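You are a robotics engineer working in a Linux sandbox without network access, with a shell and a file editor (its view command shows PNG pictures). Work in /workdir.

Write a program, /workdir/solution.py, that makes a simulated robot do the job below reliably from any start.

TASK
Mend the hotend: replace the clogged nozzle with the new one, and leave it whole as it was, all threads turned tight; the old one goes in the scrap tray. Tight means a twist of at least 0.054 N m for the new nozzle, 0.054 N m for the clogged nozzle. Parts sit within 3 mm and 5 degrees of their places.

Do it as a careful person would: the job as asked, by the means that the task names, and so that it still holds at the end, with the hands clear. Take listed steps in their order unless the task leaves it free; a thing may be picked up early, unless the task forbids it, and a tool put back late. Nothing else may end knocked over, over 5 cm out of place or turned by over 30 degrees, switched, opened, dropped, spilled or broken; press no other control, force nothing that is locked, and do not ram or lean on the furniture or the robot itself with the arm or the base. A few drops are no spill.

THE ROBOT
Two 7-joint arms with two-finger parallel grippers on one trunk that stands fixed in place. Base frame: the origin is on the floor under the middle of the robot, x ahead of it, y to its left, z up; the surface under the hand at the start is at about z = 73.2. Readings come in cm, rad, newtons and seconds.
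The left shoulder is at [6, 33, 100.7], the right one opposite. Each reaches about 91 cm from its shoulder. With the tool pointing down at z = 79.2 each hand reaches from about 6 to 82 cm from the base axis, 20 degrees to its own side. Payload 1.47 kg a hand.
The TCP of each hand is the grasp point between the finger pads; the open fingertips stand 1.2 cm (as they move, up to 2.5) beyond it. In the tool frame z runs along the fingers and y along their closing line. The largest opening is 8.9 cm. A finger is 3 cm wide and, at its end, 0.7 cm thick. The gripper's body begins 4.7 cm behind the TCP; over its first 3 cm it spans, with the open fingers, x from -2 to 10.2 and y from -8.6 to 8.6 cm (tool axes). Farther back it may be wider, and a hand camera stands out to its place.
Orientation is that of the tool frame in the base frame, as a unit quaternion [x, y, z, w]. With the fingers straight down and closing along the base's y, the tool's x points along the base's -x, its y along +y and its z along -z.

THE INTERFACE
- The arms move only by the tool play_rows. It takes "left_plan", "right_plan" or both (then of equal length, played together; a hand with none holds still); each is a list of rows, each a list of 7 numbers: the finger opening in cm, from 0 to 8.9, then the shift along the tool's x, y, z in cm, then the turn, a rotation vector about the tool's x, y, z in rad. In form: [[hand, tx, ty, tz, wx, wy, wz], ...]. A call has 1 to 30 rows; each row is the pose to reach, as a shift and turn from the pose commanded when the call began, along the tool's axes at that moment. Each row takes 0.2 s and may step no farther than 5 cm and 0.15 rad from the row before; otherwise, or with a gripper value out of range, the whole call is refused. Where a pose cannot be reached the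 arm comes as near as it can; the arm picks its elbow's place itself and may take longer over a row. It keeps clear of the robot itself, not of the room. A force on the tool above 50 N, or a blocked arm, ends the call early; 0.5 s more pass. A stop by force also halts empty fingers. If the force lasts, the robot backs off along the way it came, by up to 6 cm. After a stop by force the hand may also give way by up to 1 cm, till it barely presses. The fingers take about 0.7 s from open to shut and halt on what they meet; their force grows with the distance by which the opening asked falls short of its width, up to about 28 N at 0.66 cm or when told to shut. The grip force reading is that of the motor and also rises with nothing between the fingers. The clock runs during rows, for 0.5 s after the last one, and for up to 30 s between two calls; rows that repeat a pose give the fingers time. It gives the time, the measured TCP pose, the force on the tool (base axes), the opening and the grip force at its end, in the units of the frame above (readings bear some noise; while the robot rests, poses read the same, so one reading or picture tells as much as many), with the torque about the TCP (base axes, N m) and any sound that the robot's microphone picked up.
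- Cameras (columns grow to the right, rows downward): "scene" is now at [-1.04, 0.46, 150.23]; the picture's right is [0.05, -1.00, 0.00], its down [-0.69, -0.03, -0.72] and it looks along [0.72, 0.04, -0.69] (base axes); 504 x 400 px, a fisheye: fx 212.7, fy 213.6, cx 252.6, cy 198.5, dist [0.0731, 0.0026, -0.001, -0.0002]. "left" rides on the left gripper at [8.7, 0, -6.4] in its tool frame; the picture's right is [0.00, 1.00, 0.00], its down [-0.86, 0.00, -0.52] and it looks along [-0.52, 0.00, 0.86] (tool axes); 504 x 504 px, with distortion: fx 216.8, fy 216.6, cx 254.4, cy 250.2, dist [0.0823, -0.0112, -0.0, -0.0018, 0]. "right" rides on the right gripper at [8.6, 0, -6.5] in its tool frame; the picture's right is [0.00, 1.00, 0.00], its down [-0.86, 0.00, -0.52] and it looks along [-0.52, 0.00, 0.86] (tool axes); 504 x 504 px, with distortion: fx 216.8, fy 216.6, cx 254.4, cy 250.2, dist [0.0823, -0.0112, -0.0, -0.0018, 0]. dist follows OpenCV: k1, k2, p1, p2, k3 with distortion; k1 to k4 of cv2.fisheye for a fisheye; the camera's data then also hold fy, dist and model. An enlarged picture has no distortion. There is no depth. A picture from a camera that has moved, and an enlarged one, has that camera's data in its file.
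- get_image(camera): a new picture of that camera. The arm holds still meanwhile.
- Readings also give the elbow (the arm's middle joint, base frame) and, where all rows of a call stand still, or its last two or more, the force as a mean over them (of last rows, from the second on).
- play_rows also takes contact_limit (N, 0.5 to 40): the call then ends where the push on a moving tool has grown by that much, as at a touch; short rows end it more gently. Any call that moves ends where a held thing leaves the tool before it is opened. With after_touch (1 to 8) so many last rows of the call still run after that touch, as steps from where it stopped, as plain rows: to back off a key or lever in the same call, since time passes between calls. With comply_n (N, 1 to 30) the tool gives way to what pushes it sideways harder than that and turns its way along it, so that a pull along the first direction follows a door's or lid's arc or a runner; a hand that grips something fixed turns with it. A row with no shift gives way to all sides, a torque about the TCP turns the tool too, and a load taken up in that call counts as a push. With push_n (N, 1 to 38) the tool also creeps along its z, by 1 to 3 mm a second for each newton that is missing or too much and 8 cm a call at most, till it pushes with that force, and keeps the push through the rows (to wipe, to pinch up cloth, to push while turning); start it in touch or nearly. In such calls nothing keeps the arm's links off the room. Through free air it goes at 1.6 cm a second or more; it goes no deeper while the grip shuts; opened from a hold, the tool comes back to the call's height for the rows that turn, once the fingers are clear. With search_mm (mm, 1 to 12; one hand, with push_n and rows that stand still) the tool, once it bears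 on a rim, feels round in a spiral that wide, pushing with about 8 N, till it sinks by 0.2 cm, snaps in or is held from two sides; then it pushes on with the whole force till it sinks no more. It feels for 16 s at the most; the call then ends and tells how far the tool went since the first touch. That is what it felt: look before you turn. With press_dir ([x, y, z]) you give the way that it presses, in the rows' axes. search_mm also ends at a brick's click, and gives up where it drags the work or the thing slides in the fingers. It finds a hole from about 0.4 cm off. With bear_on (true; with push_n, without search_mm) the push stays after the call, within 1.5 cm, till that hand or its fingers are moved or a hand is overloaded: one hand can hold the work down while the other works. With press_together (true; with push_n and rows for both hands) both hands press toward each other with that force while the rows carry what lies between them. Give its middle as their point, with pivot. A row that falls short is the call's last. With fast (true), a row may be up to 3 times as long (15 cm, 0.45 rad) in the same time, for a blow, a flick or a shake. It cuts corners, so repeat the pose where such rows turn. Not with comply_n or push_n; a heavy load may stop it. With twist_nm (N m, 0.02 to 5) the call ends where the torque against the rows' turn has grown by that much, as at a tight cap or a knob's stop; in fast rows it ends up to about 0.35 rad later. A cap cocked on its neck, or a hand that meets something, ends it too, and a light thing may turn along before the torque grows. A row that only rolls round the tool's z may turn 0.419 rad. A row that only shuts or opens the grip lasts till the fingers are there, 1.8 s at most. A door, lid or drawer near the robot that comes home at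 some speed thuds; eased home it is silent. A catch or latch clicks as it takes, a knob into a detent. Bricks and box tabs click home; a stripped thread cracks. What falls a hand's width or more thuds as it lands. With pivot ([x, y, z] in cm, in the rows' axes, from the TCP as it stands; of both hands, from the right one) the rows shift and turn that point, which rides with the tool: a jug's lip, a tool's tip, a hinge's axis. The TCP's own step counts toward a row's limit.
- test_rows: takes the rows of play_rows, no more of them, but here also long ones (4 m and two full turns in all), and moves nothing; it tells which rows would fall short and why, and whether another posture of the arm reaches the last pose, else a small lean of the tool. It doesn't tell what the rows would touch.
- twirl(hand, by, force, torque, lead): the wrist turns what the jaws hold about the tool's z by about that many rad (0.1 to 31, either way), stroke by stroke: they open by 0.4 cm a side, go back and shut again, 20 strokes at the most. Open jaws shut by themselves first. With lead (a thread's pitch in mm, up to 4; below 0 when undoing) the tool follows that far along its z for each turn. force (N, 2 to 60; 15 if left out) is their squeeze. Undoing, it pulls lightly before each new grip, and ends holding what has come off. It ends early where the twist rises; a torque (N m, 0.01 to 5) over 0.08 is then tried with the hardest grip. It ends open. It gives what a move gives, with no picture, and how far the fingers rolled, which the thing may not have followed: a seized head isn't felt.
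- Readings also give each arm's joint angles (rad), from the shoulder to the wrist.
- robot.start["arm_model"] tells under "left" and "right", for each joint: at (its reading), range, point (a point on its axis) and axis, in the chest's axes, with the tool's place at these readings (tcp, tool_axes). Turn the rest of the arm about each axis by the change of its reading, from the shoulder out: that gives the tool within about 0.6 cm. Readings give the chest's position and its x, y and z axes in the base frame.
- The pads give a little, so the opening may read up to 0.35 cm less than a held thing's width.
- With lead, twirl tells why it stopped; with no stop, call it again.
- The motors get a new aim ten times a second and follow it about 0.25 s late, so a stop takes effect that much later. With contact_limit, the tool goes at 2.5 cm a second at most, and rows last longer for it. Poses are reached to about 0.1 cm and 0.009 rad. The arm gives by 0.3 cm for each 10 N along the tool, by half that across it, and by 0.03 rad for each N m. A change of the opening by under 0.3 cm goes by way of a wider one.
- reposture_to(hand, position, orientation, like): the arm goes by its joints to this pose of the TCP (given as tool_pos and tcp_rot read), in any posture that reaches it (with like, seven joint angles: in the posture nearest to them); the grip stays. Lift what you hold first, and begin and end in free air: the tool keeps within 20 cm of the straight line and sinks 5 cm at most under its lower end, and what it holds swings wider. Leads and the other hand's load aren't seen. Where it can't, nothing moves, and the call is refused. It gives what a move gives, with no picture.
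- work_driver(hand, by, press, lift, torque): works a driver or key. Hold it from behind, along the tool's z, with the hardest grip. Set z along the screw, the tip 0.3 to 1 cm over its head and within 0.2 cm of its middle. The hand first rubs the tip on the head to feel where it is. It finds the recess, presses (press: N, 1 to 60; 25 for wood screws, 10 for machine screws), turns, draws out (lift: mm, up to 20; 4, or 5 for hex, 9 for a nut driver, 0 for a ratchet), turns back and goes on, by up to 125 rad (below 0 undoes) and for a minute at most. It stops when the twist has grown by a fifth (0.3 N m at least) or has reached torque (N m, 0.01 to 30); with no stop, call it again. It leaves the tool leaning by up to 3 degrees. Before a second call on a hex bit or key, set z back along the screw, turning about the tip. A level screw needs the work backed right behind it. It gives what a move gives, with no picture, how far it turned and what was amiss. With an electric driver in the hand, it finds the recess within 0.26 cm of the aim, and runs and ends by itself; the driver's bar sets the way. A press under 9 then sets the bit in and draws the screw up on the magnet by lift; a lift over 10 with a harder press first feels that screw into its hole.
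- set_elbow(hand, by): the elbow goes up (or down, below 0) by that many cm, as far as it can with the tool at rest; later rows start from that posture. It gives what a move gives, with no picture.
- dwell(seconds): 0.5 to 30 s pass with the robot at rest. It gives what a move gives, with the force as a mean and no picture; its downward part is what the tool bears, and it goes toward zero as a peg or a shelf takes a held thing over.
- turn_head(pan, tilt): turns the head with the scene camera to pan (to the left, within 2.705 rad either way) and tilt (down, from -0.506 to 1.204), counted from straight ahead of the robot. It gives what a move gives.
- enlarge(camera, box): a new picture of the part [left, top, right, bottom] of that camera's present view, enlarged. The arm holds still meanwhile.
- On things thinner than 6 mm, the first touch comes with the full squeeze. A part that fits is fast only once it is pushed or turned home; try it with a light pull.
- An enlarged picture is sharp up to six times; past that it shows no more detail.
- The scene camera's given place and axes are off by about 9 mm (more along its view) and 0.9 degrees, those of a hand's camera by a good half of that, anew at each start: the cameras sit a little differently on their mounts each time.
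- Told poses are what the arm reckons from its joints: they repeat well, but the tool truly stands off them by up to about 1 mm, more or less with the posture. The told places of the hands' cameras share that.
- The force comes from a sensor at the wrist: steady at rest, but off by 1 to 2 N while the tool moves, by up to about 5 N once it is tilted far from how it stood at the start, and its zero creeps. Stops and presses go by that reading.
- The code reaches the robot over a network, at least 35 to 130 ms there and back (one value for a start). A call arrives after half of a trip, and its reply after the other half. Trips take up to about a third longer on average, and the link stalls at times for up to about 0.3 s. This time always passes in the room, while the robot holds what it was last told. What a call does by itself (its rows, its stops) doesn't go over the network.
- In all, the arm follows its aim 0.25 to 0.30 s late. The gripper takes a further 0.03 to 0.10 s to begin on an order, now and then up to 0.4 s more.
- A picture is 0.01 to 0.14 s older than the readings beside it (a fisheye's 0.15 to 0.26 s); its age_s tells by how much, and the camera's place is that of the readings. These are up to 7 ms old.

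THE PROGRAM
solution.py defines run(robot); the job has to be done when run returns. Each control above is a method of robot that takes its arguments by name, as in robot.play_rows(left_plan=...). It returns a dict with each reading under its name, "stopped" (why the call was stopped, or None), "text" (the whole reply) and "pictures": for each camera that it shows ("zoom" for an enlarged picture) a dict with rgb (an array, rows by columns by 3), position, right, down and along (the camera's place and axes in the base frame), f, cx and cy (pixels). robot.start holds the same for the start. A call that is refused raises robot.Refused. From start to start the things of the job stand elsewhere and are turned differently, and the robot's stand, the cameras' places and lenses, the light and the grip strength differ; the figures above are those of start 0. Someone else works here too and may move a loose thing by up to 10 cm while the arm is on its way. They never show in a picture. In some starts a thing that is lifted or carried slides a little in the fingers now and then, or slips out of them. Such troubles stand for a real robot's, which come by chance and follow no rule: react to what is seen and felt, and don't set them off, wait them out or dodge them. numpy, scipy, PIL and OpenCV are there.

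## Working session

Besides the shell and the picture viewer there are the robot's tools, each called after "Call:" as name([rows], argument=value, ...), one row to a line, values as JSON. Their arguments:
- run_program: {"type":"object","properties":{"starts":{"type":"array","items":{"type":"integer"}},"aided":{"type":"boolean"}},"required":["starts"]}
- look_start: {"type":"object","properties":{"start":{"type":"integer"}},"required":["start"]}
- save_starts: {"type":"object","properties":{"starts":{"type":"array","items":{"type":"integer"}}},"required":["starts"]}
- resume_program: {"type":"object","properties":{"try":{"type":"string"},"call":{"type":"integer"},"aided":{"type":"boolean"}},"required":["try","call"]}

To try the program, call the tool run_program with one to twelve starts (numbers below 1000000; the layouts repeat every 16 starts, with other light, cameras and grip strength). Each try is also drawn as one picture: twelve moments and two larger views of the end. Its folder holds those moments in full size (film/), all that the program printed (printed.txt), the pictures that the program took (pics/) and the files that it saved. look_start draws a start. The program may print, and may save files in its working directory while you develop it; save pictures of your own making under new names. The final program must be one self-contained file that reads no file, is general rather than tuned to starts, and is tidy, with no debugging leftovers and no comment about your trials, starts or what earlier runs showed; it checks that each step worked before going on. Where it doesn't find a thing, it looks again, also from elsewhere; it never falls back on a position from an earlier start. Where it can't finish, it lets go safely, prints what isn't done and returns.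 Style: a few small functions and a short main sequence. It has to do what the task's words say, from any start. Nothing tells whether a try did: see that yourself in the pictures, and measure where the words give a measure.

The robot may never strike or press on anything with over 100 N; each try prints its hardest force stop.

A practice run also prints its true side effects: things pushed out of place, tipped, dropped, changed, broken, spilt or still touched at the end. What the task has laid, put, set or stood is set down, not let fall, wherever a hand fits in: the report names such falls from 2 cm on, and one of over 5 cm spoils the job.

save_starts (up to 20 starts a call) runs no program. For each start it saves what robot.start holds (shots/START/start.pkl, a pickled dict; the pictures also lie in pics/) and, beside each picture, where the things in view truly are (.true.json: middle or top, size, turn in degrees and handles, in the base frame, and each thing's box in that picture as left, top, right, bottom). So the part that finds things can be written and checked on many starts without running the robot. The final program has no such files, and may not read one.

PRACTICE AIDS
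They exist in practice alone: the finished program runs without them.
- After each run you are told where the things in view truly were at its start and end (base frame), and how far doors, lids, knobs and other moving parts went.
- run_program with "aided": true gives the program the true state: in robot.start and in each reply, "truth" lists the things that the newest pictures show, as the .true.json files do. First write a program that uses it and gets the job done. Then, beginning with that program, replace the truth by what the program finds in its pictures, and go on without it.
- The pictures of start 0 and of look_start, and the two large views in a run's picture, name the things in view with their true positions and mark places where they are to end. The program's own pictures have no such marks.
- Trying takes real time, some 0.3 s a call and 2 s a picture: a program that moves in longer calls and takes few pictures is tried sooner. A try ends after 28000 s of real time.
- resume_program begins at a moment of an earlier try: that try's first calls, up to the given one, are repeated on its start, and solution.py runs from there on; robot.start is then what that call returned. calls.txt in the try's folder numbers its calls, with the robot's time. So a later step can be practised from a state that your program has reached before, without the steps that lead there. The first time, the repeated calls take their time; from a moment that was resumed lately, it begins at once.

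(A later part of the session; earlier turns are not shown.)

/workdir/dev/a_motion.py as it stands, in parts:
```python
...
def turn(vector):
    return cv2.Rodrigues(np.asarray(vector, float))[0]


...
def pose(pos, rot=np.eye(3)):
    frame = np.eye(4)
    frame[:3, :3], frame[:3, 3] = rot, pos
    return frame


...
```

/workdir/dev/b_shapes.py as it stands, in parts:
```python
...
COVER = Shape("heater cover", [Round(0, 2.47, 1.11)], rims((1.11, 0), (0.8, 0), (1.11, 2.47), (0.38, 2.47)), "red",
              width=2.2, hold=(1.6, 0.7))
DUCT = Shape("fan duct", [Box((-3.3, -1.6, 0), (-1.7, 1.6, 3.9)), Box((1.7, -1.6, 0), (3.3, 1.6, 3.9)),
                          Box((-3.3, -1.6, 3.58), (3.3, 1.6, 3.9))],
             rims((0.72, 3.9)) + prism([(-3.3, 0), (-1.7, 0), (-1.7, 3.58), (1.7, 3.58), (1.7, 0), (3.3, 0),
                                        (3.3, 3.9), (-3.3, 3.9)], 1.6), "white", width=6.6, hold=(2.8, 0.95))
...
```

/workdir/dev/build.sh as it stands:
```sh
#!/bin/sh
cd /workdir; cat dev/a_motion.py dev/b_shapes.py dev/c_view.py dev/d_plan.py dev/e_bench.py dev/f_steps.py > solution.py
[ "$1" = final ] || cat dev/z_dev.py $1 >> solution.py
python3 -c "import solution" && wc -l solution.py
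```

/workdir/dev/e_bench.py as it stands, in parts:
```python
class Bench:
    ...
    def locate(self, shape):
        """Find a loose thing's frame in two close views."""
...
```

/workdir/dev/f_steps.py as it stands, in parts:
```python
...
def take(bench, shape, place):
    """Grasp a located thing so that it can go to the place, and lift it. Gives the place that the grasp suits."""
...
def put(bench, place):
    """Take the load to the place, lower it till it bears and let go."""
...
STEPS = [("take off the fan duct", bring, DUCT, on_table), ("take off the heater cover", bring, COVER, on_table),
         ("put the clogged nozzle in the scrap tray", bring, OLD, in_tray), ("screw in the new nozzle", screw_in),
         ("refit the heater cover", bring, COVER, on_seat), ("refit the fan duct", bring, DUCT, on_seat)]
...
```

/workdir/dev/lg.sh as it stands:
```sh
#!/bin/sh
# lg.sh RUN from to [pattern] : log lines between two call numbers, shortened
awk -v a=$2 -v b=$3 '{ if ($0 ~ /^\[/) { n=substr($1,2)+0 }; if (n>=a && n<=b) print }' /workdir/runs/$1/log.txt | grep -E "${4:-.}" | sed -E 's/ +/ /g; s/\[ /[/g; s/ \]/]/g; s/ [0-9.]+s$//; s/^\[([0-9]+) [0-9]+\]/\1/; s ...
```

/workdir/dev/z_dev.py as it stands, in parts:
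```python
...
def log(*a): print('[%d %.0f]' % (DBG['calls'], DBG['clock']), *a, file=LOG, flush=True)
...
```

Call:
run_program(starts=[8,13,12,14,7,3], aided=true)

```text
start 8: the program ran to its end; ended at 586 s after 258 calls; force stops 0; side effects: none; picture: runs/026_start8/film.png
truly, at the start (base frame, cm): new nozzle middle [49.2, 5.1, 74.9], turned -44.0 degrees; heater cover middle [59.0, -2.5, 81.0], turned -180.0 degrees; fan duct middle [59.0, -2.5, 80.8], turned -180.0 degrees; clogged nozzle middle [59.0, -2.5, 81.2], turned -180.0 degrees; scrap top [79.1, 1.9, 73.6], turned 145.0 degrees; hotend leaflet middle [65.9, -23.4, 86.5], turned 176.0 degrees
truly, at the end (base frame, cm): new nozzle middle [59.0, -2.5, 81.2], turned -35.0 degrees; heater cover middle [59.0, -2.5, 81.0], turned -179.0 degrees; fan duct middle [59.0, -2.5, 80.8], turned -180.0 degrees; clogged nozzle middle [76.5, 4.3, 74.3], turned 62.0 degrees; scrap top [79.1, 1.8, 73.6], turned 145.0 degrees; hotend leaflet middle [65.9, -23.4, 86.5], turned 176.0 degrees; scrap tray middle [79.1, 1.8, 74.6], turned 145.0 degrees; terminal plug middle [98.2, -3.3, 75.0], turned -180.0 degrees
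The hotend is mended.

start 13: the program ran to its end; ended at 623 s after 301 calls; force stops 0; side effects: none; picture: runs/026_start13/film.png
truly, at the start (base frame, cm): new nozzle middle [54.8, -6.9, 74.9], turned 84.0 degrees; heater cover middle [59.0, 2.5, 81.0], turned -180.0 degrees; fan duct middle [59.0, 2.5, 80.8], turned -180.0 degrees; scrap top [81.2, -0.2, 73.6], turned -173.0 degrees; hotend leaflet middle [67.8, -26.4, 86.5], turned 175.0 degrees
truly, at the end (base frame, cm): new nozzle middle [59.0, 2.5, 81.2], turned 89.0 degrees; heater cover middle [59.0, 2.5, 81.0], turned 177.0 degrees; fan duct middle [59.0, 2.5, 80.8], turned -180.0 degrees; clogged nozzle middle [79.1, 0.0, 74.3], turned -155.0 degrees; scrap top [81.2, -0.2, 73.6], turned -173.0 degrees; scrap tray middle [81.2, -0.2, 74.6], turned -173.0 degrees; hotend leaflet middle [67.8, -26.4, 86.5], turned 175.0 degrees; terminal plug middle [98.2, 1.7, 75.0], turned -180.0 degrees
Trying again: the heater cover slipped out of the fingers.
The hotend is mended.

start 12: the program ran to its end; ended at 610 s after 272 calls; force stops 0; side effects: none; picture: runs/026_start12/film.png
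truly, at the start (base frame, cm): new nozzle middle [70.6, 10.4, 74.9], turned 133.0 degrees; heater cover middle [59.0, 2.5, 81.0], turned -180.0 degrees; fan duct middle [59.0, 2.5, 80.8], turned -180.0 degrees; clogged nozzle middle [59.0, 2.5, 81.2], turned -180.0 degrees; scrap top [71.3, -11.4, 73.6], turned -174.0 degrees; hotend leaflet middle [67.6, -28.5, 86.5], turned -180.0 degrees
truly, at the end (base frame, cm): new nozzle middle [59.0, 2.5, 81.2], turned 140.0 degrees; heater cover middle [59.0, 2.5, 81.0], turned 164.0 degrees; fan duct middle [59.0, 2.5, 80.8], turned 180.0 degrees; clogged nozzle middle [67.6, -10.5, 74.3], turned -90.0 degrees; scrap top [71.3, -11.4, 73.6], turned -174.0 degrees; scrap tray middle [71.3, -11.4, 74.6], turned -174.0 degrees; hotend leaflet middle [67.6, -28.5, 86.5], turned -180.0 degrees; terminal plug middle [98.2, 1.7, 75.0], turned -180.0 degrees
Trying again: the heater cover slipped out of the fingers.
The hotend is mended.

start 14: the program ran to its end; ended at 753 s after 308 calls; force stops 0; side effects: none; picture: runs/026_start14/film.png
truly, at the start (base frame, cm): new nozzle middle [47.7, 10.6, 74.9], turned 149.0 degrees; heater cover middle [59.0, 2.5, 81.0], turned -180.0 degrees; fan duct middle [59.0, 2.5, 80.8], turned -180.0 degrees; scrap top [81.2, 2.0, 73.6], turned -148.0 degrees; hotend leaflet middle [56.0, -24.5, 86.5], turned -169.0 degrees
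truly, at the end (base frame, cm): new nozzle middle [59.0, 2.5, 81.2], turned 1.0 degrees; heater cover middle [59.0, 2.5, 81.0], turned -153.0 degrees; fan duct middle [59.0, 2.5, 80.8], turned -179.0 degrees; clogged nozzle middle [79.0, 1.0, 74.3], turned -126.0 degrees; scrap top [81.2, 2.0, 73.6], turned -148.0 degrees; scrap tray middle [81.2, 2.0, 74.6], turned -148.0 degrees; hotend leaflet middle [56.0, -24.5, 86.5], turned -169.0 degrees; terminal plug middle [98.2, 1.7, 75.0], turned -180.0 degrees
Trying again: the fan duct slipped out of the fingers.
Trying again: the new nozzle slipped out of the fingers.
Trying again: the heater cover slipped out of the fingers.
The hotend is mended.

start 7: the program ran to its end; ended at 613 s after 292 calls; force stops 0; side effects: none; picture: runs/026_start7/film.png
truly, at the start (base frame, cm): new nozzle middle [53.2, 14.9, 74.9], turned -121.0 degrees; heater cover middle [59.0, 2.5, 81.0], turned -180.0 degrees; fan duct middle [59.0, 2.5, 80.8], turned -180.0 degrees; clogged nozzle middle [59.0, 2.5, 81.2], turned 180.0 degrees; scrap top [72.3, 10.3, 73.6], turned -147.0 degrees; hotend leaflet middle [63.7, -18.7, 86.5], turned -176.0 degrees
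truly, at the end (base frame, cm): new nozzle middle [59.0, 2.5, 81.2], turned -120.0 degrees; heater cover middle [59.0, 2.5, 81.0], turned 172.0 degrees; fan duct middle [59.0, 2.5, 80.8], turned -180.0 degrees; clogged nozzle middle [72.2, 9.0, 75.3], turned -94.0 degrees; scrap top [72.3, 10.3, 73.6], turned -147.0 degrees; hotend leaflet middle [63.7, -18.7, 86.5], turned -176.0 degrees; scrap tray middle [72.3, 10.3, 74.6], turned -147.0 degrees; terminal plug middle [98.2, 1.7, 75.0], turned 180.0 degrees
Trying again: the heater cover slipped out of the fingers.
Trying again: the fingers missed the heater cover.
The hotend is mended.

start 3: the program ran to its end; ended at 576 s after 253 calls; force stops 0; side effects: none; picture: runs/026_start3/film.png
truly, at the start (base frame, cm): new nozzle middle [79.9, -35.2, 74.9], turned 117.0 degrees; heater cover middle [72.5, -26.0, 81.0], turned -90.0 degrees; fan duct middle [72.5, -26.0, 80.8], turned -90.0 degrees; scrap top [66.3, -3.8, 73.6], turned -81.0 degrees; flat fuse middle [68.3, 16.0, 75.0], turned 0.0 degrees; scrap tray middle [66.3, -3.8, 74.6], turned -81.0 degrees; flat fuse middle [68.3, 22.0, 75.0], turned 0.0 degrees; terminal plug middle [73.3, 13.2, 75.0], turned -90.0 degrees; terminal plug middle [73.3, 19.0, 74.9], turned -90.0 degrees; terminal plug middle [73.3, 24.8, 74.9], turned -90.0 degrees
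truly, at the end (base frame, cm): new nozzle middle [72.5, -26.0, 81.2], turned 124.0 degrees; heater cover middle [72.5, -26.0, 81.0], turned -90.0 degrees; fan duct middle [72.5, -26.0, 80.8], turned -89.0 degrees; clogged nozzle middle [67.6, -4.5, 75.3], turned 31.0 degrees; scrap top [66.4, -3.8, 73.6], turned -81.0 degrees; hotend leaflet middle [96.5, -34.1, 86.5], turned -96.0 degrees; scrap tray middle [66.4, -3.8, 74.6], turned -81.0 degrees
Trying again: the fan duct slipped out of the fingers.
The hotend is mended.
```

```bash
cd /workdir; for r in 026_start14 026_start7; do echo $r; dev/lg.sh $r 31 500 'XXXX|!!|reach|let go|lower|sight|fit.*axis' | cut -c1-170; done; grep -h XXXX runs/026*/log.txt | wc -l; grep -h slipped runs/026*/log.txt | wc -l
```

```text
026_start14
36 fit DUCT v [11, 12] merit 0.57 at [58.98 2.48 78.86]  hd -0 shift [0.02 -0.01 0.02] err [-0.02 -0.02 0.01] 0
36 reach DUCT [58.98 2.48 82.64] yaw 90 tilt 0 room 2.13
40 fit DUCT v [13] merit 0.59 at [58.96 2.52 78.86]  hd 0 shift [-0.02 0.03 0.] err [-0.04 0.02 0.01] 0
44 XXXX drop DUCT [58.99 2.49 88.6] yaw 90 tilt 0
!! Trying again: the DUCT slipped out of the fingers.
55 fit DUCT v [14, 15] merit 0.56 at [58.96 2.49 78.95]  hd -0 shift [0. -0. 0.12] err [-0.04 -0.01 0.] 0
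55 reach DUCT [58.96 2.49 82.73] yaw 90 tilt 0 room 2.22
59 fit DUCT v [16] merit 0.59 at [58.98 2.52 78.95]  hd -0 shift [0.02 0.03 0.] err [-0.02 0.02 0.] 0
71 lower DUCT aim [73. 16.] got [0.11 -0.02 0.01] F [-0.2, 0.0, 0.5]
71 let go DUCT [73.11 15.97 73.25] yaw 90 tilt -0
80 fit DUCT v [18, 19] merit 0.64 at [73.12 15.94 73.2]  hd 0 shift [0.01 -0.04 -0.04] err [0.02 -0.06 0.05] 0
86 fit COV v [20, 21] merit 0.80 at [58.97 2.5 79.82]  hd 2 shift [0.01 0.01 0.03] err [-0.03 -0. 0.05] 0
86 reach COV [58.97 2.5 83.22] yaw 90 tilt 0 room 0.99
90 fit COV v [22] merit 0.78 at [58.97 2.47 79.82]  hd 2 shift [-0. -0.02 0.] err [-0.03 -0.03 0.05] 0
102 lower COV aim [59. 17.] got [0.02 -0. -0.02] F [-0.4, -0.3, 0.3]
102 let go COV [59.02 16.99 73.22] yaw 90 tilt -0
111 fit COV v [24, 25] merit 0.89 at [59.02 17.01 73.23]  hd -3 shift [0. 0.02 0.01] err [0.02 0.01 0.06] 0
117 fit scrap tray v [26, 27] merit 0.60 at [81.19 1.95 73.1]  hd 32 shift [0.53 0.06 -0.13] err [-0.01 -0.05 -0.1] 0
123 fit OLD v [28, 29] merit 0.42 at [58.98 2.49 79.48]  hd -2 shift [0.02 -0. 0.04] err [-0.02 -0.01 0.03] 0
123 reach OLD [58.98 2.49 83.7] yaw -90 tilt 0 room 0.78
127 fit OLD v [30] merit 0.43 at [58.99 2.51 79.48]  hd 0 shift [0.01 0.02 0.] err [-0.01 0.01 0.03] 0
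136 fit scrap tray v [31] merit 0.56 at [81.19 1.85 73.1]  hd 32 shift [0.01 -0.09 0.] err [-0.01 -0.15 -0.1] 0
143 lower OLD aim [81.78 0.22] got [-0.03 0.06 0.12] F [0.3, 0.2, 0.4]
143 let go OLD [81.76 0.26 73.73] yaw -30 tilt 30
152 fit scrap tray v [33, 34] merit 0.65 at [81.18 1.97 73.13]  hd 32 shift [-0. 0.02 0.03] err [-0.02 -0.03 -0.07] 0
158 fit OLD v [35, 36] merit 0.46 at [80.37 -0.06 74.29] axis [-0.8 0.6 0.] hd -127 shift [-2.03 0.28 -0.95] err [-0.04 -0.02 -0.01] 90
164 fit NEW v [37, 38] merit 0.76 at [47.67 10.56 73.27]  hd -15 shift [0.22 -1.01 0.03] err [-0.03 -0.04 0.12] 0
164 reach NEW [47.67 10.56 77.49] yaw 30 tilt 0 room 3.21
168 fit NEW v [39] merit 0.79 at [47.66 10.58 73.27]  hd -1 shift [-0.01 0.02 0.] err [-0.04 -0.02 0.12] 0
176 XXXX drop NEW [58.89 2.5 85.47] yaw 30 tilt 0
!! Trying again: the NEW slipped out of the fingers.
187 fit NEW v [41, 42] merit 0.57 at [58.98 2.48 79.8]  hd 0 shift [0.02 -0.01 0.36] err [-0.02 -0.02 0.05] 0
187 reach NEW [58.98 2.48 84.02] yaw -60 tilt 0 room 0.78
191 fit NEW v [43] merit 0.70 at [58.98 2.5 79.8]  hd -1 shift [0.01 0.01 0.] err [-0.02 -0. 0.05] 0
204 lower NEW aim [58.96 2.49] got [0.04 -0.03 0.35] F [-0.2, 0.0, 0.6]
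204 let go NEW [58.99 2.46 79.79] yaw -60 tilt 0
213 fit NEW v [45, 46] merit 0.54 at [58.97 2.48 79.81]  hd 0 shift [-0.02 0.02 0.03] err [-0.03 -0.02 0.06] 0
213 reach NEW [58.96 2.49 83.95] yaw 30 tilt 0 room 0.80
217 fit NEW v [47] merit 0.52 at [58.94 2.49 79.81]  hd 1 shift [-0.03 0.01 0.] err [-0.06 -0.01 0.06] 0
229 fit NEW v [48, 49] merit 0.58 at [58.95 2.47 79.51]  hd -0 shift [-0.02 -0.02 -0.31] err [-0.05 -0.03 0.06] 0
235 fit COV v [50, 51] merit 0.92 at [59.03 16.99 73.2]  hd -0 shift [0.01 -0.02 -0.03] err [0.03 -0.01 0.03] 0
235 reach COV [59.03 16.99 76.6] yaw -90 tilt 0 room 4.21
239 fit COV v [52] merit 0.95 at [59.02 17. 73.2]  hd -1 shift [-0.01 0.02 0.] err [0.02 0.01 0.03] 0
!! Trying again: the COV slipped out of the fingers.
251 fit COV v [53, 54] merit 0.89 at [58.94 17.02 73.24]  hd -0 shift [-0.07 0.05 0.] err [-0.05 -0.08 0.07] 0
251 reach COV [58.95 17.02 76.64] yaw -180 tilt 0 room 3.47
255 fit COV v [55] merit 0.91 at [58.98 17.02 73.24]  hd -0 shift [0.04 0.01 0.] err [-0.02 -0.08 0.07] 0
267 lower COV aim [58.96 2.49] got [0. -0.01 0.04] F [-2.0, 0.5, -0.4]
267 let go COV [58.95 2.49 79.83] yaw 180 tilt -0
276 fit COV v [57, 58] merit 0.77 at [58.95 2.51 79.8]  hd -0 shift [0. 0.02 -0.02] err [-0.05 0. 0.04] 0
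282 fit DUCT v [59, 60] merit 0.61 at [73.13 15.96 73.17]  hd 0 shift [0. 0.03 -0.04] err [0.02 -0.03 0.02] 0
282 reach DUCT [73.12 15.97 76.95] yaw 90 tilt 0 room 4.68
286 fit DUCT v [61] merit 0.60 at [73.13 15.97 73.17]  hd 0 shift [0.01 0. 0.] err [0.03 -0.03 0.02] 0
298 lower DUCT aim [58.96 2.49] got [0. 0.01 0.02] F [0.1, -0.4, 0.3]
298 let go DUCT [58.97 2.5 78.86] yaw 90 tilt -0
307 fit DUCT v [63, 64] merit 0.56 at [58.96 2.48 78.82]  hd 1 shift [-0.01 -0.02 -0.03] err [-0.04 -0.02 -0.03] 0
!! The hotend is mended.
026_start7
36 fit DUCT v [11, 12] merit 0.55 at [58.93 2.48 78.85]  hd 0 shift [-0.03 0.02 -0.] err [-0.07 -0.02 -0.] 0
36 reach DUCT [58.93 2.48 82.63] yaw 90 tilt 0 room 2.11
40 fit DUCT v [13] merit 0.59 at [58.96 2.47 78.85]  hd 0 shift [0.02 -0.01 0.] err [-0.04 -0.03 -0.] 0
52 lower DUCT aim [41. 14.] got [-0.01 0.04 0.02] F [0.2, 0.1, -0.3]
52 let go DUCT [41.02 14.05 73.27] yaw 90 tilt 0
61 fit DUCT v [15, 16] merit 0.69 at [40.98 14.05 73.25] axis [-0.01 -0. 1.] hd 0 shift [-0.04 -0.01 -0.02] err [-0.04 -0.06 0.1] 0
67 fit COV v [17, 18] merit 0.84 at [58.98 2.46 79.82]  hd 1 shift [0.01 -0.01 0.03] err [-0.02 -0.04 0.06] 0
67 reach COV [58.98 2.46 83.22] yaw -90 tilt 0 room 0.98
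71 fit COV v [19] merit 0.87 at [58.98 2.48 79.82]  hd 2 shift [-0. 0.02 0.] err [-0.02 -0.02 0.06] 0
83 XXXX drop COV [61.06 18. 76.6] yaw -90 tilt -1
!! Trying again: the COV slipped out of the fingers.
95 fit COV v [21, 22] merit 0.95 at [61.03 18.07 73.21]  hd -0 shift [-0.04 0.04 -0.03] err [-0.07 -0.03 0.05] 0
101 fit scrap tray v [23, 24] merit 0.61 at [72.28 10.26 73.15]  hd 34 shift [0.27 -0.41 -0.1] err [-0.02 -0.04 -0.05] 0
107 fit OLD v [25, 26] merit 0.40 at [58.96 2.48 79.45]  hd -4 shift [-0. 0.01 0.] err [-0.04 -0.02 0.] 0
107 reach OLD [58.96 2.48 83.67] yaw 30 tilt 0 room 0.75
111 fit OLD v [27] merit 0.40 at [58.98 2.48 79.45]  hd -3 shift [0.02 0. 0.] err [-0.02 -0.02 0.] 0
120 fit scrap tray v [28] merit 0.74 at [72.29 10.2 73.15]  hd 34 shift [0. -0.06 0.] err [-0.01 -0.1 -0.05] 0
127 lower OLD aim [72.14 8.97] got [-0. 0.02 0.12] F [0.0, 0.0, 0.2]
127 let go OLD [72.14 8.99 73.67] yaw -61 tilt -0
136 fit scrap tray v [30, 31] merit 0.56 at [72.27 10.37 73.14]  hd 34 shift [-0.01 0.11 -0.01] err [-0.03 0.07 -0.06] 0
142 fit OLD v [32, 33] merit 0.57 at [72.11 8.99 73.64]  hd -91 shift [-0.03 -0. -0.03] err [-0.09 -0.01 0.09] 0
148 fit NEW v [34, 35] merit 0.62 at [53.15 14.87 73.21]  hd -10 shift [0.45 -0.88 -0.04] err [-0.05 -0.03 0.06] 0
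148 reach NEW [53.15 14.87 77.43] yaw 30 tilt 0 room 3.53
152 fit NEW v [36] merit 0.48 at [53.16 14.86 73.21]  hd 0 shift [0.01 -0.01 0.] err [-0.04 -0.04 0.06] 0
164 lower NEW aim [58.97 2.47] got [0.01 0.01 0.35] F [0.0, -0.1, 0.2]
164 let go NEW [58.97 2.48 79.8] yaw 30 tilt 0
173 fit NEW v [38, 39] merit 0.42 at [58.94 2.48 79.77]  hd -0 shift [-0.02 -0. -0.03] err [-0.05 -0.02 0.02] 0
173 reach NEW [58.97 2.47 83.97] yaw 120 tilt 0 room 0.80
177 fit NEW v [40] merit 0.58 at [58.95 2.47 79.77]  hd -1 shift [0. -0.01 0.] err [-0.05 -0.03 0.02] 0
190 fit NEW v [41, 42] merit 0.48 at [58.95 2.48 79.46]  hd -0 shift [0. 0. -0.32] err [-0.05 -0.02 0.01] 0
196 fit COV v [43, 44] merit 0.87 at [61.01 18.09 73.23]  hd -0 shift [-0.02 0.02 0.01] err [-0.09 -0.01 0.06] 0
196 reach COV [61.01 18.09 76.63] yaw 120 tilt 0 room 4.44
200 fit COV v [45] merit 0.87 at [61.03 18.07 73.23]  hd -2 shift [0.02 -0.02 0.] err [-0.07 -0.03 0.06] 0
!! Trying again: the fingers missed the COV.
212 fit COV v [46, 47] merit 0.00 at [61.01 18.09 73.23]  hd 0 shift [0. 0. 0.] err [5.81 -4.31 0.06] 0
218 fit COV v [48, 49] merit 0.00 at [58.96 2.45 79.61]  hd -0 shift [-0.01 -0.02 -0.19] err [3.76 -19.95 6.45] 0
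221 sight COV [50] 0.32 [55.06 22.32 73.25] 0
227 fit COV v [51, 52] merit 0.89 at [55.2 22.37 73.22]  hd -1 shift [0.14 0.04 -0.02] err [-0. -0.03 0.06] 0
227 reach COV [55.2 22.37 76.62] yaw 30 tilt 0 room 4.12
231 fit COV v [53] merit 0.89 at [55.22 22.39 73.22]  hd -2 shift [0.02 0.02 0.] err [0.02 -0.01 0.06] 0
243 lower COV aim [58.97 2.47] got [0.03 -0.02 1.2] F [0.1, 0.5, 0.3]
251 lower COV aim [58.95 2.47] got [0.02 0.01 0.04] F [0.8, 0.0, -0.4]
251 let go COV [58.96 2.47 79.84] yaw 30 tilt 0
260 fit COV v [56, 57] merit 0.81 at [58.98 2.5 79.85]  hd 3 shift [0.01 0.03 0.01] err [-0.02 0.01 0.09] 0
266 fit DUCT v [58, 59] merit 0.67 at [41.03 14.07 73.17] axis [-0.01 -0. 1.] hd 1 shift [0.05 0.02 -0.08] err [0.02 -0.04 0.02] 0
266 reach DUCT [41.01 14.06 76.95] yaw -89 tilt 0 room 4.85
270 fit DUCT v [60] merit 0.80 at [40.99 14.02 73.17] axis [-0.01 -0. 1.] hd 1 shift [-0.04 -0.05 0.] err [-0.02 -0.08 0.02] 0
282 lower DUCT aim [58.97 2.47] got [-0.01 -0.04 -0.04] F [-0.4, 0.1, 1.1]
282 let go DUCT [58.95 2.45 78.81] yaw -90 tilt -0
291 fit DUCT v [62, 63] merit 0.51 at [58.99 2.46 78.79] axis [0. -0.01 1.] hd 1 shift [0.03 0.01 -0.02] err [-0.01 -0.05 -0.06] 0
!! The hotend is mended.
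6
7
```

```bash
cd /workdir; cat > dev/x_lay.py <<'E'
_rng = np.random.default_rng(int(time.time() * 1000) % 2**31)
def mess(bench, shape, leans):
    for lean in leans:
        log('XXXX lay', shape.name, lean); bench.locate(shape)
        place = functools.partial(on_table, leans=[(0, lean), (0, -lean)]); place.__name__ = 'lay'
        put(bench, take(bench, shape, place))
    return True
mess.__name__ = 'mess'
class L(list): name = 'leans'
k = _rng.integers(3)
a, b = [(1, 2), (2, 1), (2, 2)][k]
STEPS[3:3] = [('mess', mess, DUCT, L([np.pi / 2, np.pi][:a])), ('mess', mess, COVER, L([np.pi / 2, np.pi][:b]))]
E
dev/build.sh dev/x_lay.py
```

```text
1148 solution.py
```

Call:
run_program(starts=[1,4,9,3], aided=true)

```text
start 1: the program ran to its end; ended at 788 s after 344 calls; force stops 0; side effects: none; picture: runs/027_start1/film.png
truly, at the start (base frame, cm): new nozzle middle [47.6, -9.0, 74.9], turned -52.0 degrees; heater cover middle [59.0, 2.5, 81.0], turned -180.0 degrees; fan duct middle [59.0, 2.5, 80.8], turned -180.0 degrees; clogged nozzle middle [59.0, 2.5, 81.2], turned 180.0 degrees; scrap top [72.0, 11.0, 73.6], turned 163.0 degrees; hotend leaflet middle [62.6, -28.7, 86.5], turned 171.0 degrees; scrap tray middle [72.0, 11.0, 74.6], turned 163.0 degrees
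truly, at the end (base frame, cm): new nozzle middle [59.0, 2.5, 81.2], turned -46.0 degrees; heater cover middle [59.0, 2.5, 81.0], turned -180.0 degrees; fan duct middle [59.0, 2.5, 80.8], turned -180.0 degrees; clogged nozzle middle [73.1, 11.7, 75.3], turned -180.0 degrees; scrap top [72.0, 11.0, 73.6], turned 163.0 degrees; scrap tray middle [72.0, 11.0, 74.6], turned 163.0 degrees; hotend leaflet middle [62.6, -28.7, 86.5], turned 171.0 degrees
Trying again: the fan duct has moved.
The hotend is mended.

start 4: the program ran to its end; ended at 740 s after 325 calls; force stops 0; side effects: none; picture: runs/027_start4/film.png
truly, at the start (base frame, cm): new nozzle middle [38.7, 3.7, 75.3], turned 101.0 degrees; heater cover middle [59.0, 2.5, 81.0], turned -180.0 degrees; fan duct middle [59.0, 2.5, 80.8], turned -180.0 degrees; clogged nozzle middle [59.0, 2.5, 81.2], turned 180.0 degrees; scrap top [74.9, 11.0, 73.6], turned -179.0 degrees; hotend leaflet middle [69.5, -26.6, 86.5], turned -173.0 degrees
truly, at the end (base frame, cm): new nozzle middle [59.0, 2.5, 81.2], turned 106.0 degrees; heater cover middle [59.0, 2.5, 81.0], turned 180.0 degrees; fan duct middle [59.0, 2.5, 80.7], turned -180.0 degrees; clogged nozzle middle [74.1, 10.2, 75.3], turned -91.0 degrees; scrap top [74.9, 11.0, 73.6], turned -179.0 degrees; scrap tray middle [74.9, 11.0, 74.6], turned -179.0 degrees; hotend leaflet middle [69.5, -26.6, 86.5], turned -173.0 degrees; terminal plug middle [98.2, 1.7, 75.0], turned 180.0 degrees
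The hotend is mended.

start 9: the program ran to its end; ended at 759 s after 322 calls; force stops 0; side effects: none; picture: runs/027_start9/film.png
truly, at the start (base frame, cm): new nozzle middle [50.9, 2.1, 75.3], turned -98.0 degrees; heater cover middle [59.0, 2.5, 81.0], turned -180.0 degrees; fan duct middle [59.0, 2.5, 80.8], turned -180.0 degrees; clogged nozzle middle [59.0, 2.5, 81.2], turned -180.0 degrees; scrap top [79.5, 0.0, 73.6], turned -167.0 degrees; hotend leaflet middle [58.6, -20.4, 86.5], turned -173.0 degrees
truly, at the end (base frame, cm): new nozzle middle [59.0, 2.5, 81.2], turned -92.0 degrees; heater cover middle [59.0, 2.5, 81.0], turned -180.0 degrees; fan duct middle [59.0, 2.5, 80.8], turned -179.0 degrees; clogged nozzle middle [77.5, 0.5, 74.3], turned -155.0 degrees; scrap top [79.5, 0.0, 73.6], turned -167.0 degrees; hotend leaflet middle [58.6, -20.4, 86.5], turned -173.0 degrees; scrap tray middle [79.5, 0.0, 74.6], turned -167.0 degrees
The hotend is mended.

start 3: the program ran to its end; ended at 820 s after 367 calls; force stops 0; side effects: none; picture: runs/027_start3/film.png
truly, at the start (base frame, cm): new nozzle middle [79.9, -35.2, 74.9], turned 117.0 degrees; heater cover middle [72.5, -26.0, 81.0], turned -90.0 degrees; fan duct middle [72.5, -26.0, 80.8], turned -90.0 degrees; scrap top [66.3, -3.8, 73.6], turned -81.0 degrees; flat fuse middle [68.3, 16.0, 75.0], turned 0.0 degrees; scrap tray middle [66.3, -3.8, 74.6], turned -81.0 degrees; flat fuse middle [68.3, 22.0, 75.0], turned 0.0 degrees; terminal plug middle [73.3, 13.2, 75.0], turned -90.0 degrees; terminal plug middle [73.3, 19.0, 74.9], turned -90.0 degrees; terminal plug middle [73.3, 24.8, 74.9], turned -90.0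 degrees
truly, at the end (base frame, cm): new nozzle middle [72.5, -26.0, 81.2], turned 127.0 degrees; heater cover middle [72.5, -26.0, 81.0], turned -90.0 degrees; fan duct middle [72.5, -26.0, 80.8], turned -90.0 degrees; clogged nozzle middle [67.5, -4.5, 75.3], turned -1.0 degrees; scrap top [66.3, -3.8, 73.6], turned -81.0 degrees; hotend leaflet middle [96.5, -34.1, 86.5], turned -96.0 degrees; scrap tray middle [66.3, -3.8, 74.6], turned -81.0 degrees; terminal plug middle [73.3, 13.2, 75.0], turned -90.0 degrees
The hotend is mended.
```

```bash
cd /workdir; for r in 027_start1 027_start3; do echo $r; dev/lg.sh $r 138 500 'XXXX|!!|reach (COV|DUCT)|let go (COV|DUCT)|lower (COV|DUCT)|sight|fit (COV|DUCT) v \[[0-9]+,' | cut -c1-150; done
```

```text
027_start1
!! Trying again: the DUCT has moved.
147 XXXX lay DUCT 1.5707963267948966
172 XXXX lay COV 1.5707963267948966
198 XXXX lay COV 3.141592653589793
!! The hotend is mended.
027_start3
139 XXXX lay DUCT 1.5707963267948966
162 XXXX lay DUCT 3.141592653589793
188 XXXX lay COV 1.5707963267948966
213 XXXX lay COV 3.141592653589793
!! The hotend is mended.
```

```bash
cd /workdir; cat dev/lg.sh | tail -1 | cut -c1-80; for r in 027_start1 027_start3; do echo $r; dev/lg.sh $r 138 500 'XXXX|!!|(reach|let go|lower) (heater|fan)|sight|fit (heater cover|fan duct) v \[[0-9]+,' | cut -c1-150; done
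```

```text
awk -v a=$2 -v b=$3 '{ if ($0 ~ /^\[/) { n=substr($1,2)+0 }; if (n>=a && n<=b) p
027_start1
142 fit DUCT v [34, 35] merit 0.77 at [42. 14. 73.16]  hd -0 shift [-0.01 -0.02 0.02] err [-0. 0. 0.01] 0
142 reach DUCT [42. 14.84 76.61] yaw -90 tilt 30 room 6.25
!! Trying again: the DUCT has moved.
147 XXXX lay DUCT 1.5707963267948966
153 fit DUCT v [37, 38] merit 0.82 at [38.61 7.2 73.09]  hd -1 shift [-3.39 -6.8 -0.07] err [0.01 -0. -0.06] 0
153 reach DUCT [38.62 8.03 76.54] yaw -91 tilt 30 room 2.74
170 lower DUCT aim [40.31 13.03] got [0. 0.04 -0.12] F [0.1, -0.6, -0.7]
170 let go DUCT [40.31 13.06 74.67] yaw 30 tilt -60
172 XXXX lay COV 1.5707963267948966
180 fit COV v [41, 42] merit 0.89 at [57.99 16.02 73.18] axis [0. -0.01 1.] hd -5 shift [-0.03 -0.03 -0.02] err [-0. 0.01 0.02] 0
180 reach COV [58. 16.01 76.58] yaw 120 tilt 0 room 2.22
196 lower COV aim [58. 16.] got [0.02 0.02 -0.01] F [0.3, -0.4, 1.1]
196 let go COV [58.03 16.01 73.18] yaw 120 tilt -1
198 XXXX lay COV 3.141592653589793
205 fit COV v [45, 46] merit 0.89 at [58.07 15.98 73.15]  hd -5 shift [0.04 -0.02 -0.02] err [-0.03 -0.01 -0.01] 0
205 reach COV [58.07 15.99 76.55] yaw 30 tilt 0 room 3.36
221 lower COV aim [58. 16.] got [0.06 0.03 -0.01] F [0.2, -0.3, 1.1]
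221 let go COV [58.06 16.03 73.19] yaw 30 tilt -0
278 fit COV v [58, 59] merit 0.90 at [58.01 16.01 73.17]  hd -2 shift [-0.05 -0.02 -0.01] err [0.01 0.01 0.01] 0
278 reach COV [58.01 16.01 76.57] yaw 90 tilt 0 room 1.53
294 lower COV aim [59.01 2.54] got [0.06 0.01 1.21] F [-0.1, -0.6, 1.0]
302 lower COV aim [59.01 2.54] got [-0. 0.02 0.03] F [0.2, -0.8, 0.7]
302 let go COV [59.01 2.57 79.77] yaw 90 tilt 0
311 fit COV v [63, 64] merit 0.80 at [59.03 2.57 79.71]  hd 3 shift [0.02 0.01 -0.06] err [0.03 0.07 -0.06] 0
317 fit DUCT v [65, 66] merit 0.81 at [40.33 13.04 74.75] axis [0.87 0.5 -0.] hd 120 shift [0.02 -0.02 0.08] err [0.02 0.02 -0.05] 90
317 reach DUCT [43.11 14.65 75.73] yaw 30 tilt -45 room 4.42
333 lower DUCT aim [59.01 2.54] got [-0.01 -0.03 -0.] F [0.6, -1.9, 0.1]
333 let go DUCT [58.99 2.51 78.79] yaw -90 tilt 45
342 fit DUCT v [69, 70] merit 0.50 at [59.01 2.55 78.76]  hd -0 shift [0.02 0.03 -0.03] err [0.02 0.05 -0.09] 0
!! The hotend is mended.
027_start3
139 XXXX lay DUCT 1.5707963267948966
145 fit DUCT v [34, 35] merit 0.73 at [61.01 -43.1 73.24] axis [0.01 0. 1.] hd 90 shift [0.03 -0.02 0.04] err [0.03 0.01 0.09] 0
145 reach DUCT [60.2 -43.08 76.69] yaw -0 tilt 30 room 6.29
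160 lower DUCT aim [61. -41.05] got [-0.03 -0.01 0.02] F [0.0, -0.2, 0.5]
160 let go DUCT [60.98 -41.05 74.87] yaw -90 tilt -60
162 XXXX lay DUCT 3.141592653589793
169 fit DUCT v [38, 39] merit 0.80 at [60.98 -41.09 74.83] axis [0. -1. -0.] hd 0 shift [0.01 -0.03 -0.04] err [-0.01 -0.04 0.03] 90
169 reach DUCT [60.99 -44.53 75.66] yaw -90 tilt -60 room 1.85
186 lower DUCT aim [61. -43.] got [0.05 -0.03 -0.] F [0.0, 0.3, -0.2]
186 let go DUCT [61.07 -43.02 73.24] yaw -90 tilt 30
188 XXXX lay COV 1.5707963267948966
195 fit COV v [42, 43] merit 0.94 at [59.07 -26.99 73.23]  hd 89 shift [-0. 0.01 -0.01] err [-0.03 0.01 0.06] 0
195 reach COV [59.07 -26.99 76.63] yaw -180 tilt 0 room 1.50
211 lower COV aim [58. -32.] got [0.01 -0.01 -0.03] F [0.0, 0.2, -0.1]
211 let go COV [58.02 -32. 73.21] yaw 180 tilt -0
213 XXXX lay COV 3.141592653589793
220 fit COV v [46, 47] merit 0.92 at [58.02 -32.03 73.19]  hd 87 shift [-0.01 -0.03 -0.02] err [0.01 -0.03 0.03] 0
220 reach COV [58.01 -32.03 76.59] yaw -90 tilt 0 room 4.70
236 lower COV aim [58. -32.] got [0.04 -0.03 -0.04] F [-0.5, -0.5, 0.2]
236 let go COV [58.04 -32.03 73.21] yaw -90 tilt -1
293 fit COV v [59, 60] merit 0.94 at [58.02 -31.97 73.18]  hd 85 shift [-0.02 0.06 -0.03] err [0.02 0.03 0.02] 0
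293 reach COV [58.02 -31.97 76.58] yaw -60 tilt 0 room 4.56
309 lower COV aim [72.49 -26.] got [0.04 0. 1.17] F [-0.6, -0.1, 0.4]
317 lower COV aim [72.47 -26.] got [-0.03 -0.05 0.96] F [2.4, -0.6, -2.3]
325 lower COV aim [72.47 -26.] got [0.03 -0.03 -0.] F [2.4, 0.5, -1.1]
325 let go COV [72.5 -26.06 79.79] yaw -60 tilt -0
334 fit COV v [65, 66] merit 0.83 at [72.51 -26.01 79.8] axis [-0. 0.01 1.] hd 91 shift [0.01 0.05 0.01] err [0. -0. 0.03] 0
340 fit DUCT v [67, 68] merit 0.83 at [61.06 -43.01 73.2] axis [-0.01 -0. 1.] hd 0 shift [-0.01 0.01 -0.04] err [0.05 -0.02 0.05] 0
340 reach DUCT [61.04 -43.02 76.98] yaw 90 tilt 0 room 5.15
356 lower DUCT aim [72.49 -26.] got [0.01 0.02 0.01] F [-0.5, -0.3, 0.8]
356 let go DUCT [72.47 -25.98 78.85] yaw -180 tilt 0
365 fit DUCT v [71, 72] merit 0.52 at [72.49 -26.01 78.84] axis [0.01 -0. 1.] hd 90 shift [0.02 -0.03 -0.01] err [0.01 -0.01 -0.01] 0
!! The hotend is mended.
```

```bash
cd /workdir; cat > dev/x_lay.py <<'E'
_rng = np.random.default_rng(int(time.time() * 1000) % 2**31)
def mess(bench, shape, leans):
    global upright_on_table
    for lean in leans:
        log('XXXX lay', shape.name, lean); bench.locate(shape)
        place = functools.partial(on_table, leans=[(0, lean), (0, -lean)]); place.__name__ = 'lay'
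        keep, upright_on_table = upright_on_table, place
        try: put(bench, take(bench, shape, place))
        finally: upright_on_table = keep
    return True
mess.__name__ = 'mess'
class L(list): name = 'leans'
k = _rng.integers(2)
a, b = [(2, 1), (2, 2)][k]
STEPS[3:3] = [('mess', mess, DUCT, L([np.pi / 2, np.pi][:a])), ('mess', mess, COVER, L([np.pi / 2, np.pi][:b]))]
E
dev/build.sh dev/x_lay.py
```

```text
1151 solution.py
```

Call:
run_program(starts=[1,12,2], aided=true)

```text
start 1: the program ran to its end; ended at 759 s after 337 calls; force stops 0; side effects: none; picture: runs/028_start1/film.png
truly, at the start (base frame, cm): new nozzle middle [47.6, -9.0, 74.9], turned -52.0 degrees; heater cover middle [59.0, 2.5, 81.0], turned -180.0 degrees; fan duct middle [59.0, 2.5, 80.8], turned -180.0 degrees; clogged nozzle middle [59.0, 2.5, 81.2], turned 180.0 degrees; scrap top [72.0, 11.0, 73.6], turned 163.0 degrees; hotend leaflet middle [62.6, -28.7, 86.5], turned 171.0 degrees; scrap tray middle [72.0, 11.0, 74.6], turned 163.0 degrees
truly, at the end (base frame, cm): new nozzle middle [59.0, 2.5, 81.2], turned -48.0 degrees; heater cover middle [59.0, 2.5, 81.0], turned 138.0 degrees; fan duct middle [59.0, 2.5, 80.8], turned 179.0 degrees; clogged nozzle middle [73.1, 11.6, 75.3], turned -90.0 degrees; scrap top [72.0, 10.9, 73.6], turned 163.0 degrees; scrap tray middle [72.0, 10.9, 74.6], turned 163.0 degrees; hotend leaflet middle [62.6, -28.7, 86.5], turned 171.0 degrees; terminal plug middle [98.2, 1.7, 75.0], turned 180.0 degrees
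The hotend is mended.

start 12: the program ran to its end; ended at 907 s after 397 calls; force stops 0; side effects: none; picture: runs/028_start12/film.png
truly, at the start (base frame, cm): new nozzle middle [70.6, 10.4, 74.9], turned 133.0 degrees; heater cover middle [59.0, 2.5, 81.0], turned -180.0 degrees; fan duct middle [59.0, 2.5, 80.8], turned -180.0 degrees; clogged nozzle middle [59.0, 2.5, 81.2], turned -180.0 degrees; scrap top [71.3, -11.4, 73.6], turned -174.0 degrees; hotend leaflet middle [67.6, -28.5, 86.5], turned -180.0 degrees
truly, at the end (base frame, cm): new nozzle middle [59.0, 2.5, 81.2], turned 139.0 degrees; heater cover middle [59.0, 2.5, 81.0], turned 90.0 degrees; fan duct middle [59.0, 2.5, 80.8], turned 180.0 degrees; clogged nozzle middle [67.5, -10.6, 74.3], turned -90.0 degrees; scrap top [71.3, -11.4, 73.6], turned -174.0 degrees; scrap tray middle [71.3, -11.4, 74.6], turned -174.0 degrees; hotend leaflet middle [67.6, -28.5, 86.5], turned -180.0 degrees; terminal plug middle [98.2, 1.7, 75.0], turned -180.0 degrees
Trying again: the fan duct slipped out of the fingers.
The hotend is mended.

start 2: the program ran to its end; ended at 771 s after 354 calls; force stops 0; side effects: none; picture: runs/028_start2/film.png
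truly, at the start (base frame, cm): new nozzle middle [79.4, -21.3, 74.9], turned -131.0 degrees; heater cover middle [72.5, -16.0, 81.0], turned -90.0 degrees; fan duct middle [72.5, -16.0, 80.8], turned -90.0 degrees; scrap top [63.0, 2.6, 73.6], turned -78.0 degrees; scrap tray middle [63.0, 2.6, 74.6], turned -78.0 degrees
truly, at the end (base frame, cm): new nozzle middle [72.5, -16.0, 81.2], turned -124.0 degrees; heater cover middle [72.5, -16.0, 81.0], turned -106.0 degrees; fan duct middle [72.5, -16.0, 80.8], turned -90.0 degrees; clogged nozzle middle [64.1, 2.0, 75.3], turned 31.0 degrees; scrap top [63.0, 2.6, 73.6], turned -78.0 degrees; scrap tray middle [63.0, 2.6, 74.6], turned -78.0 degrees; hotend leaflet middle [96.5, -21.2, 86.5], turned -104.0 degrees
The hotend is mended.
```

```bash
cd /workdir; for r in 028_start1 028_start12 028_start2; do echo $r; dev/lg.sh $r 138 500 'XXXX|!!|(reach|let go|lower) (heater|fan)|sight|fit (heater cover|fan duct) v \[[0-9]+,' | sed -E 's/ at \[[^]]*\]//; s/shift \[[^]]*\]//; s/ F \[.*//; s/aim \[[^]]*\]//' | cut -c1-120; done
```

```text
028_start1
139 XXXX lay DUCT 1.5707963267948966
145 fit DUCT v [34, 35] merit 0.73  hd -1  err [-0.07 0.05 0.03] 0
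145 reach DUCT [41.94 14.89 76.63] yaw -91 tilt 30 room 6.28
162 lower DUCT  got [0.04 0. -0.08]
162 let go DUCT [40.34 13.04 74.74] yaw 30 tilt -60
164 XXXX lay DUCT 3.141592653589793
171 fit DUCT v [38, 39] merit 0.79 axis [0.87 0.49 0.] hd 119  err [0.02 0.04 -0.] 90
171 reach DUCT [43.12 14.56 75.77] yaw 29 tilt -45 room 3.92
187 lower DUCT  got [-0.01 0.01 -0.09]
187 let go DUCT [40.31 13.03 74.73] yaw 30 tilt -45
189 XXXX lay COV 1.5707963267948966
196 fit COV v [42, 43] merit 0.89  hd -2  err [-0.01 0.04 0.02] 0
196 reach COV [58.75 14.74 75.99] yaw 120 tilt 30 room -0.10
213 lower COV  got [0.04 0.01 -0.23]
213 let go COV [58.66 14.95 74.1] yaw 120 tilt -60
278 fit COV v [56, 57] merit 0.70 axis [-0.49 0.87 -0.] hd 29  err [-0.03 0.07 0.09] 90
278 reach COV [57.61 17.07 76.16] yaw 119 tilt -45 room 5.55
295 lower COV  got [0.03 0.02 0.05]
295 let go COV [59.03 2.57 79.82] yaw 75 tilt 45
304 fit COV v [60, 61] merit 0.79  hd -46  err [-0. 0.04 0.04] 0
310 fit DUCT v [62, 63] merit 0.79 axis [0.86 0.5 0.] hd 120  err [-0.02 0.1 0.01] 90
310 reach DUCT [43.07 14.63 75.79] yaw 30 tilt -45 room 4.46
326 lower DUCT  got [-0.01 0.03 -0.]
326 let go DUCT [59.02 2.57 78.82] yaw -91 tilt 46
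335 fit DUCT v [66, 67] merit 0.50 axis [-0.01 0. 1.] hd -1  err [-0.03 0.07 -0.08] 0
!! The hotend is mended.
028_start12
142 XXXX lay DUCT 1.5707963267948966
148 fit DUCT v [34, 35] merit 0.51  hd 0  err [-0.02 0.01 0.04] 0
148 reach DUCT [41.98 14.85 76.64] yaw -90 tilt 30 room 6.18
162 lower DUCT  got [0.03 -0.06 -0.12]
162 let go DUCT [40.34 12.96 74.8] yaw 30 tilt -60
164 XXXX lay DUCT 3.141592653589793
171 fit DUCT v [38, 39] merit 0.60 axis [0.87 0.49 -0.02] hd 119  err [0.02 0.08 0.17] 90
171 reach DUCT [43.12 14.5 75.92] yaw 29 tilt -45 room 4.39
!! Trying again: the DUCT slipped out of the fingers.
180 XXXX lay DUCT 1.5707963267948966
187 fit DUCT v [41, 42] merit 0.65 axis [0.93 0.37 -0.] hd 112  err [-0.03 0.1 0.08] 90
187 reach DUCT [42.74 13.56 75.85] yaw 22 tilt -45 room 3.91
203 lower DUCT  got [-0.01 0.02 -0.05]
203 let go DUCT [40.31 13.03 74.87] yaw 30 tilt -45
205 XXXX lay DUCT 3.141592653589793
212 fit DUCT v [45, 46] merit 0.59 axis [0.87 0.5 -0.02] hd 120  err [-0.04 0.07 0.11] 90
212 reach DUCT [43.05 14.6 75.87] yaw 30 tilt -45 room 4.41
228 lower DUCT  got [0.05 -0. 0.03]
228 let go DUCT [40.37 13. 74.94] yaw 30 tilt -44
230 XXXX lay COV 1.5707963267948966
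237 fit COV v [49, 50] merit 0.90  hd -3  err [-0.03 0.11 0.13] 0
237 reach COV [60.72 14.71 76.1] yaw 120 tilt 30 room -0.09
254 lower COV  got [0.08 -0.04 -0.13]
254 let go COV [80.7 12.89 74.29] yaw 120 tilt -60
256 XXXX lay COV 3.141592653589793
263 fit COV v [53, 54] merit 0.75 axis [-0.49 0.87 0.] hd 29  err [-0.08 0.05 0.18] 90
263 reach COV [79.66 15.04 76.25] yaw 119 tilt -45 room 4.58
279 lower COV  got [-0.04 -0.02 0.]
279 let go COV [80.57 3.91 74.42] yaw 120 tilt -45
336 fit COV v [66, 67] merit 0.77 axis [-0.5 0.87 0.] hd 30  err [-0.09 0.05 0.11] 90
336 reach COV [79.52 5.92 76.32] yaw 120 tilt -45 room 4.45
352 lower COV  got [-0.04 -0.01 0.08]
352 let go COV [58.96 2.62 79.95] yaw 14 tilt 45
361 fit COV v [70, 71] merit 0.81 axis [0. -0.01 1.] hd -107  err [-0.04 0.12 0.15] 0
367 fit DUCT v [72, 73] merit 0.79 axis [0.87 0.5 0.] hd 120  err [-0.03 0.07 0.08] 90
367 reach DUCT [43.07 14.6 75.85] yaw 30 tilt -45 room 4.38
383 lower DUCT  got [-0. -0.05 0.02]
383 let go DUCT [58.99 2.57 78.94] yaw -91 tilt 45
392 fit DUCT v [76, 77] merit 0.54  hd -1  err [-0.04 0.15 0.12] 0
!! The hotend is mended.
028_start2
139 XXXX lay DUCT 1.5707963267948966
145 fit DUCT v [34, 35] merit 0.63  hd 60  err [-0.01 -0.06 0.03] 0
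145 reach DUCT [60.26 -32.55 76.63] yaw -30 tilt 30 room 4.81
162 lower DUCT  got [0.05 0.01 0.3]
162 let go DUCT [61.03 -31.05 75.1] yaw -90 tilt -62
164 XXXX lay DUCT 3.141592653589793
171 fit DUCT v [38, 39] merit 0.71 axis [0.01 -1. 0.] hd 0  err [0.02 -0.04 -0.02] 90
171 reach DUCT [61.03 -34.2 75.76] yaw -90 tilt -45 room 2.77
187 lower DUCT  got [-0.01 -0.03 -0.07]
187 let go DUCT [61.01 -31.08 74.73] yaw -90 tilt -45
189 XXXX lay COV 1.5707963267948966
196 fit COV v [42, 43] merit 0.89  hd 88  err [0.06 -0.05 0.01] 0
196 reach COV [57.45 -15.95 75.98] yaw -0 tilt 30 room -0.10
213 lower COV  got [0. 0.03 -0.23]
213 let go COV [58.39 -14.91 74.08] yaw -60 tilt -63
215 XXXX lay COV 3.141592653589793
223 fit COV v [46, 47] merit 0.74 axis [0.51 -0.86 0.] hd 30  err [0.04 -0.03 -0.05] 90
223 reach COV [59.55 -16.89 76.16] yaw -60 tilt -45 room 0.67
239 lower COV  got [-0.01 -0.01 -0.05]
239 let go COV [58.99 -14.77 74.27] yaw -90 tilt -45
295 fit COV v [59, 60] merit 0.70 axis [0. -1. -0.] hd 0  err [0. -0.11 -0.06] 90
295 reach COV [59.01 -17.02 76.15] yaw -90 tilt -45 room 2.97
312 lower COV  got [0.1 -0.04 0.08]
312 let go COV [72.61 -16.1 79.84] yaw 1 tilt 45
321 fit COV v [63, 64] merit 0.78  hd 90  err [0. -0.09 0.01] 0
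327 fit DUCT v [65, 66] merit 0.73 axis [-0.01 -1. 0.] hd -1  err [0.03 -0.01 -0.02] 90
327 reach DUCT [61.02 -34.27 75.76] yaw -91 tilt -45 room 2.82
344 lower DUCT  got [0. 0.01 -0.]
344 let go DUCT [72.52 -16.08 78.81] yaw -0 tilt 45
353 fit DUCT v [69, 70] merit 0.54 axis [-0.01 0. 1.] hd 90  err [-0. -0.06 -0.04] 0
!! The hotend is mended.
```

```bash
cd /workdir; cat > dev/x_lay.py <<'E'
def mess(bench, shape):
    global upright_on_table
    log('XXXX lay', shape.name); bench.locate(shape)
    place = functools.partial(on_table, leans=[(0, np.pi / 2), (0, -np.pi / 2)])
    keep, upright_on_table = upright_on_table, place
    try: put(bench, take(bench, shape, place))
    finally: upright_on_table = keep
    log('XXXX flip', shape.name)
    bench.things[shape] = bench.locate(shape) @ pose(2 * shape.middle, turn(X * np.pi))
    bench.look_in_hand = lambda: None; bench.still_there = lambda s: True
    try: put(bench, take(bench, shape, upright_on_table))
    finally: del bench.look_in_hand, bench.still_there
    return True
mess.__name__ = 'mess'
STEPS[3:3] = [('mess', mess, DUCT), ('mess', mess, COVER)]
E
dev/build.sh dev/x_lay.py
```

```text
1151 solution.py
```

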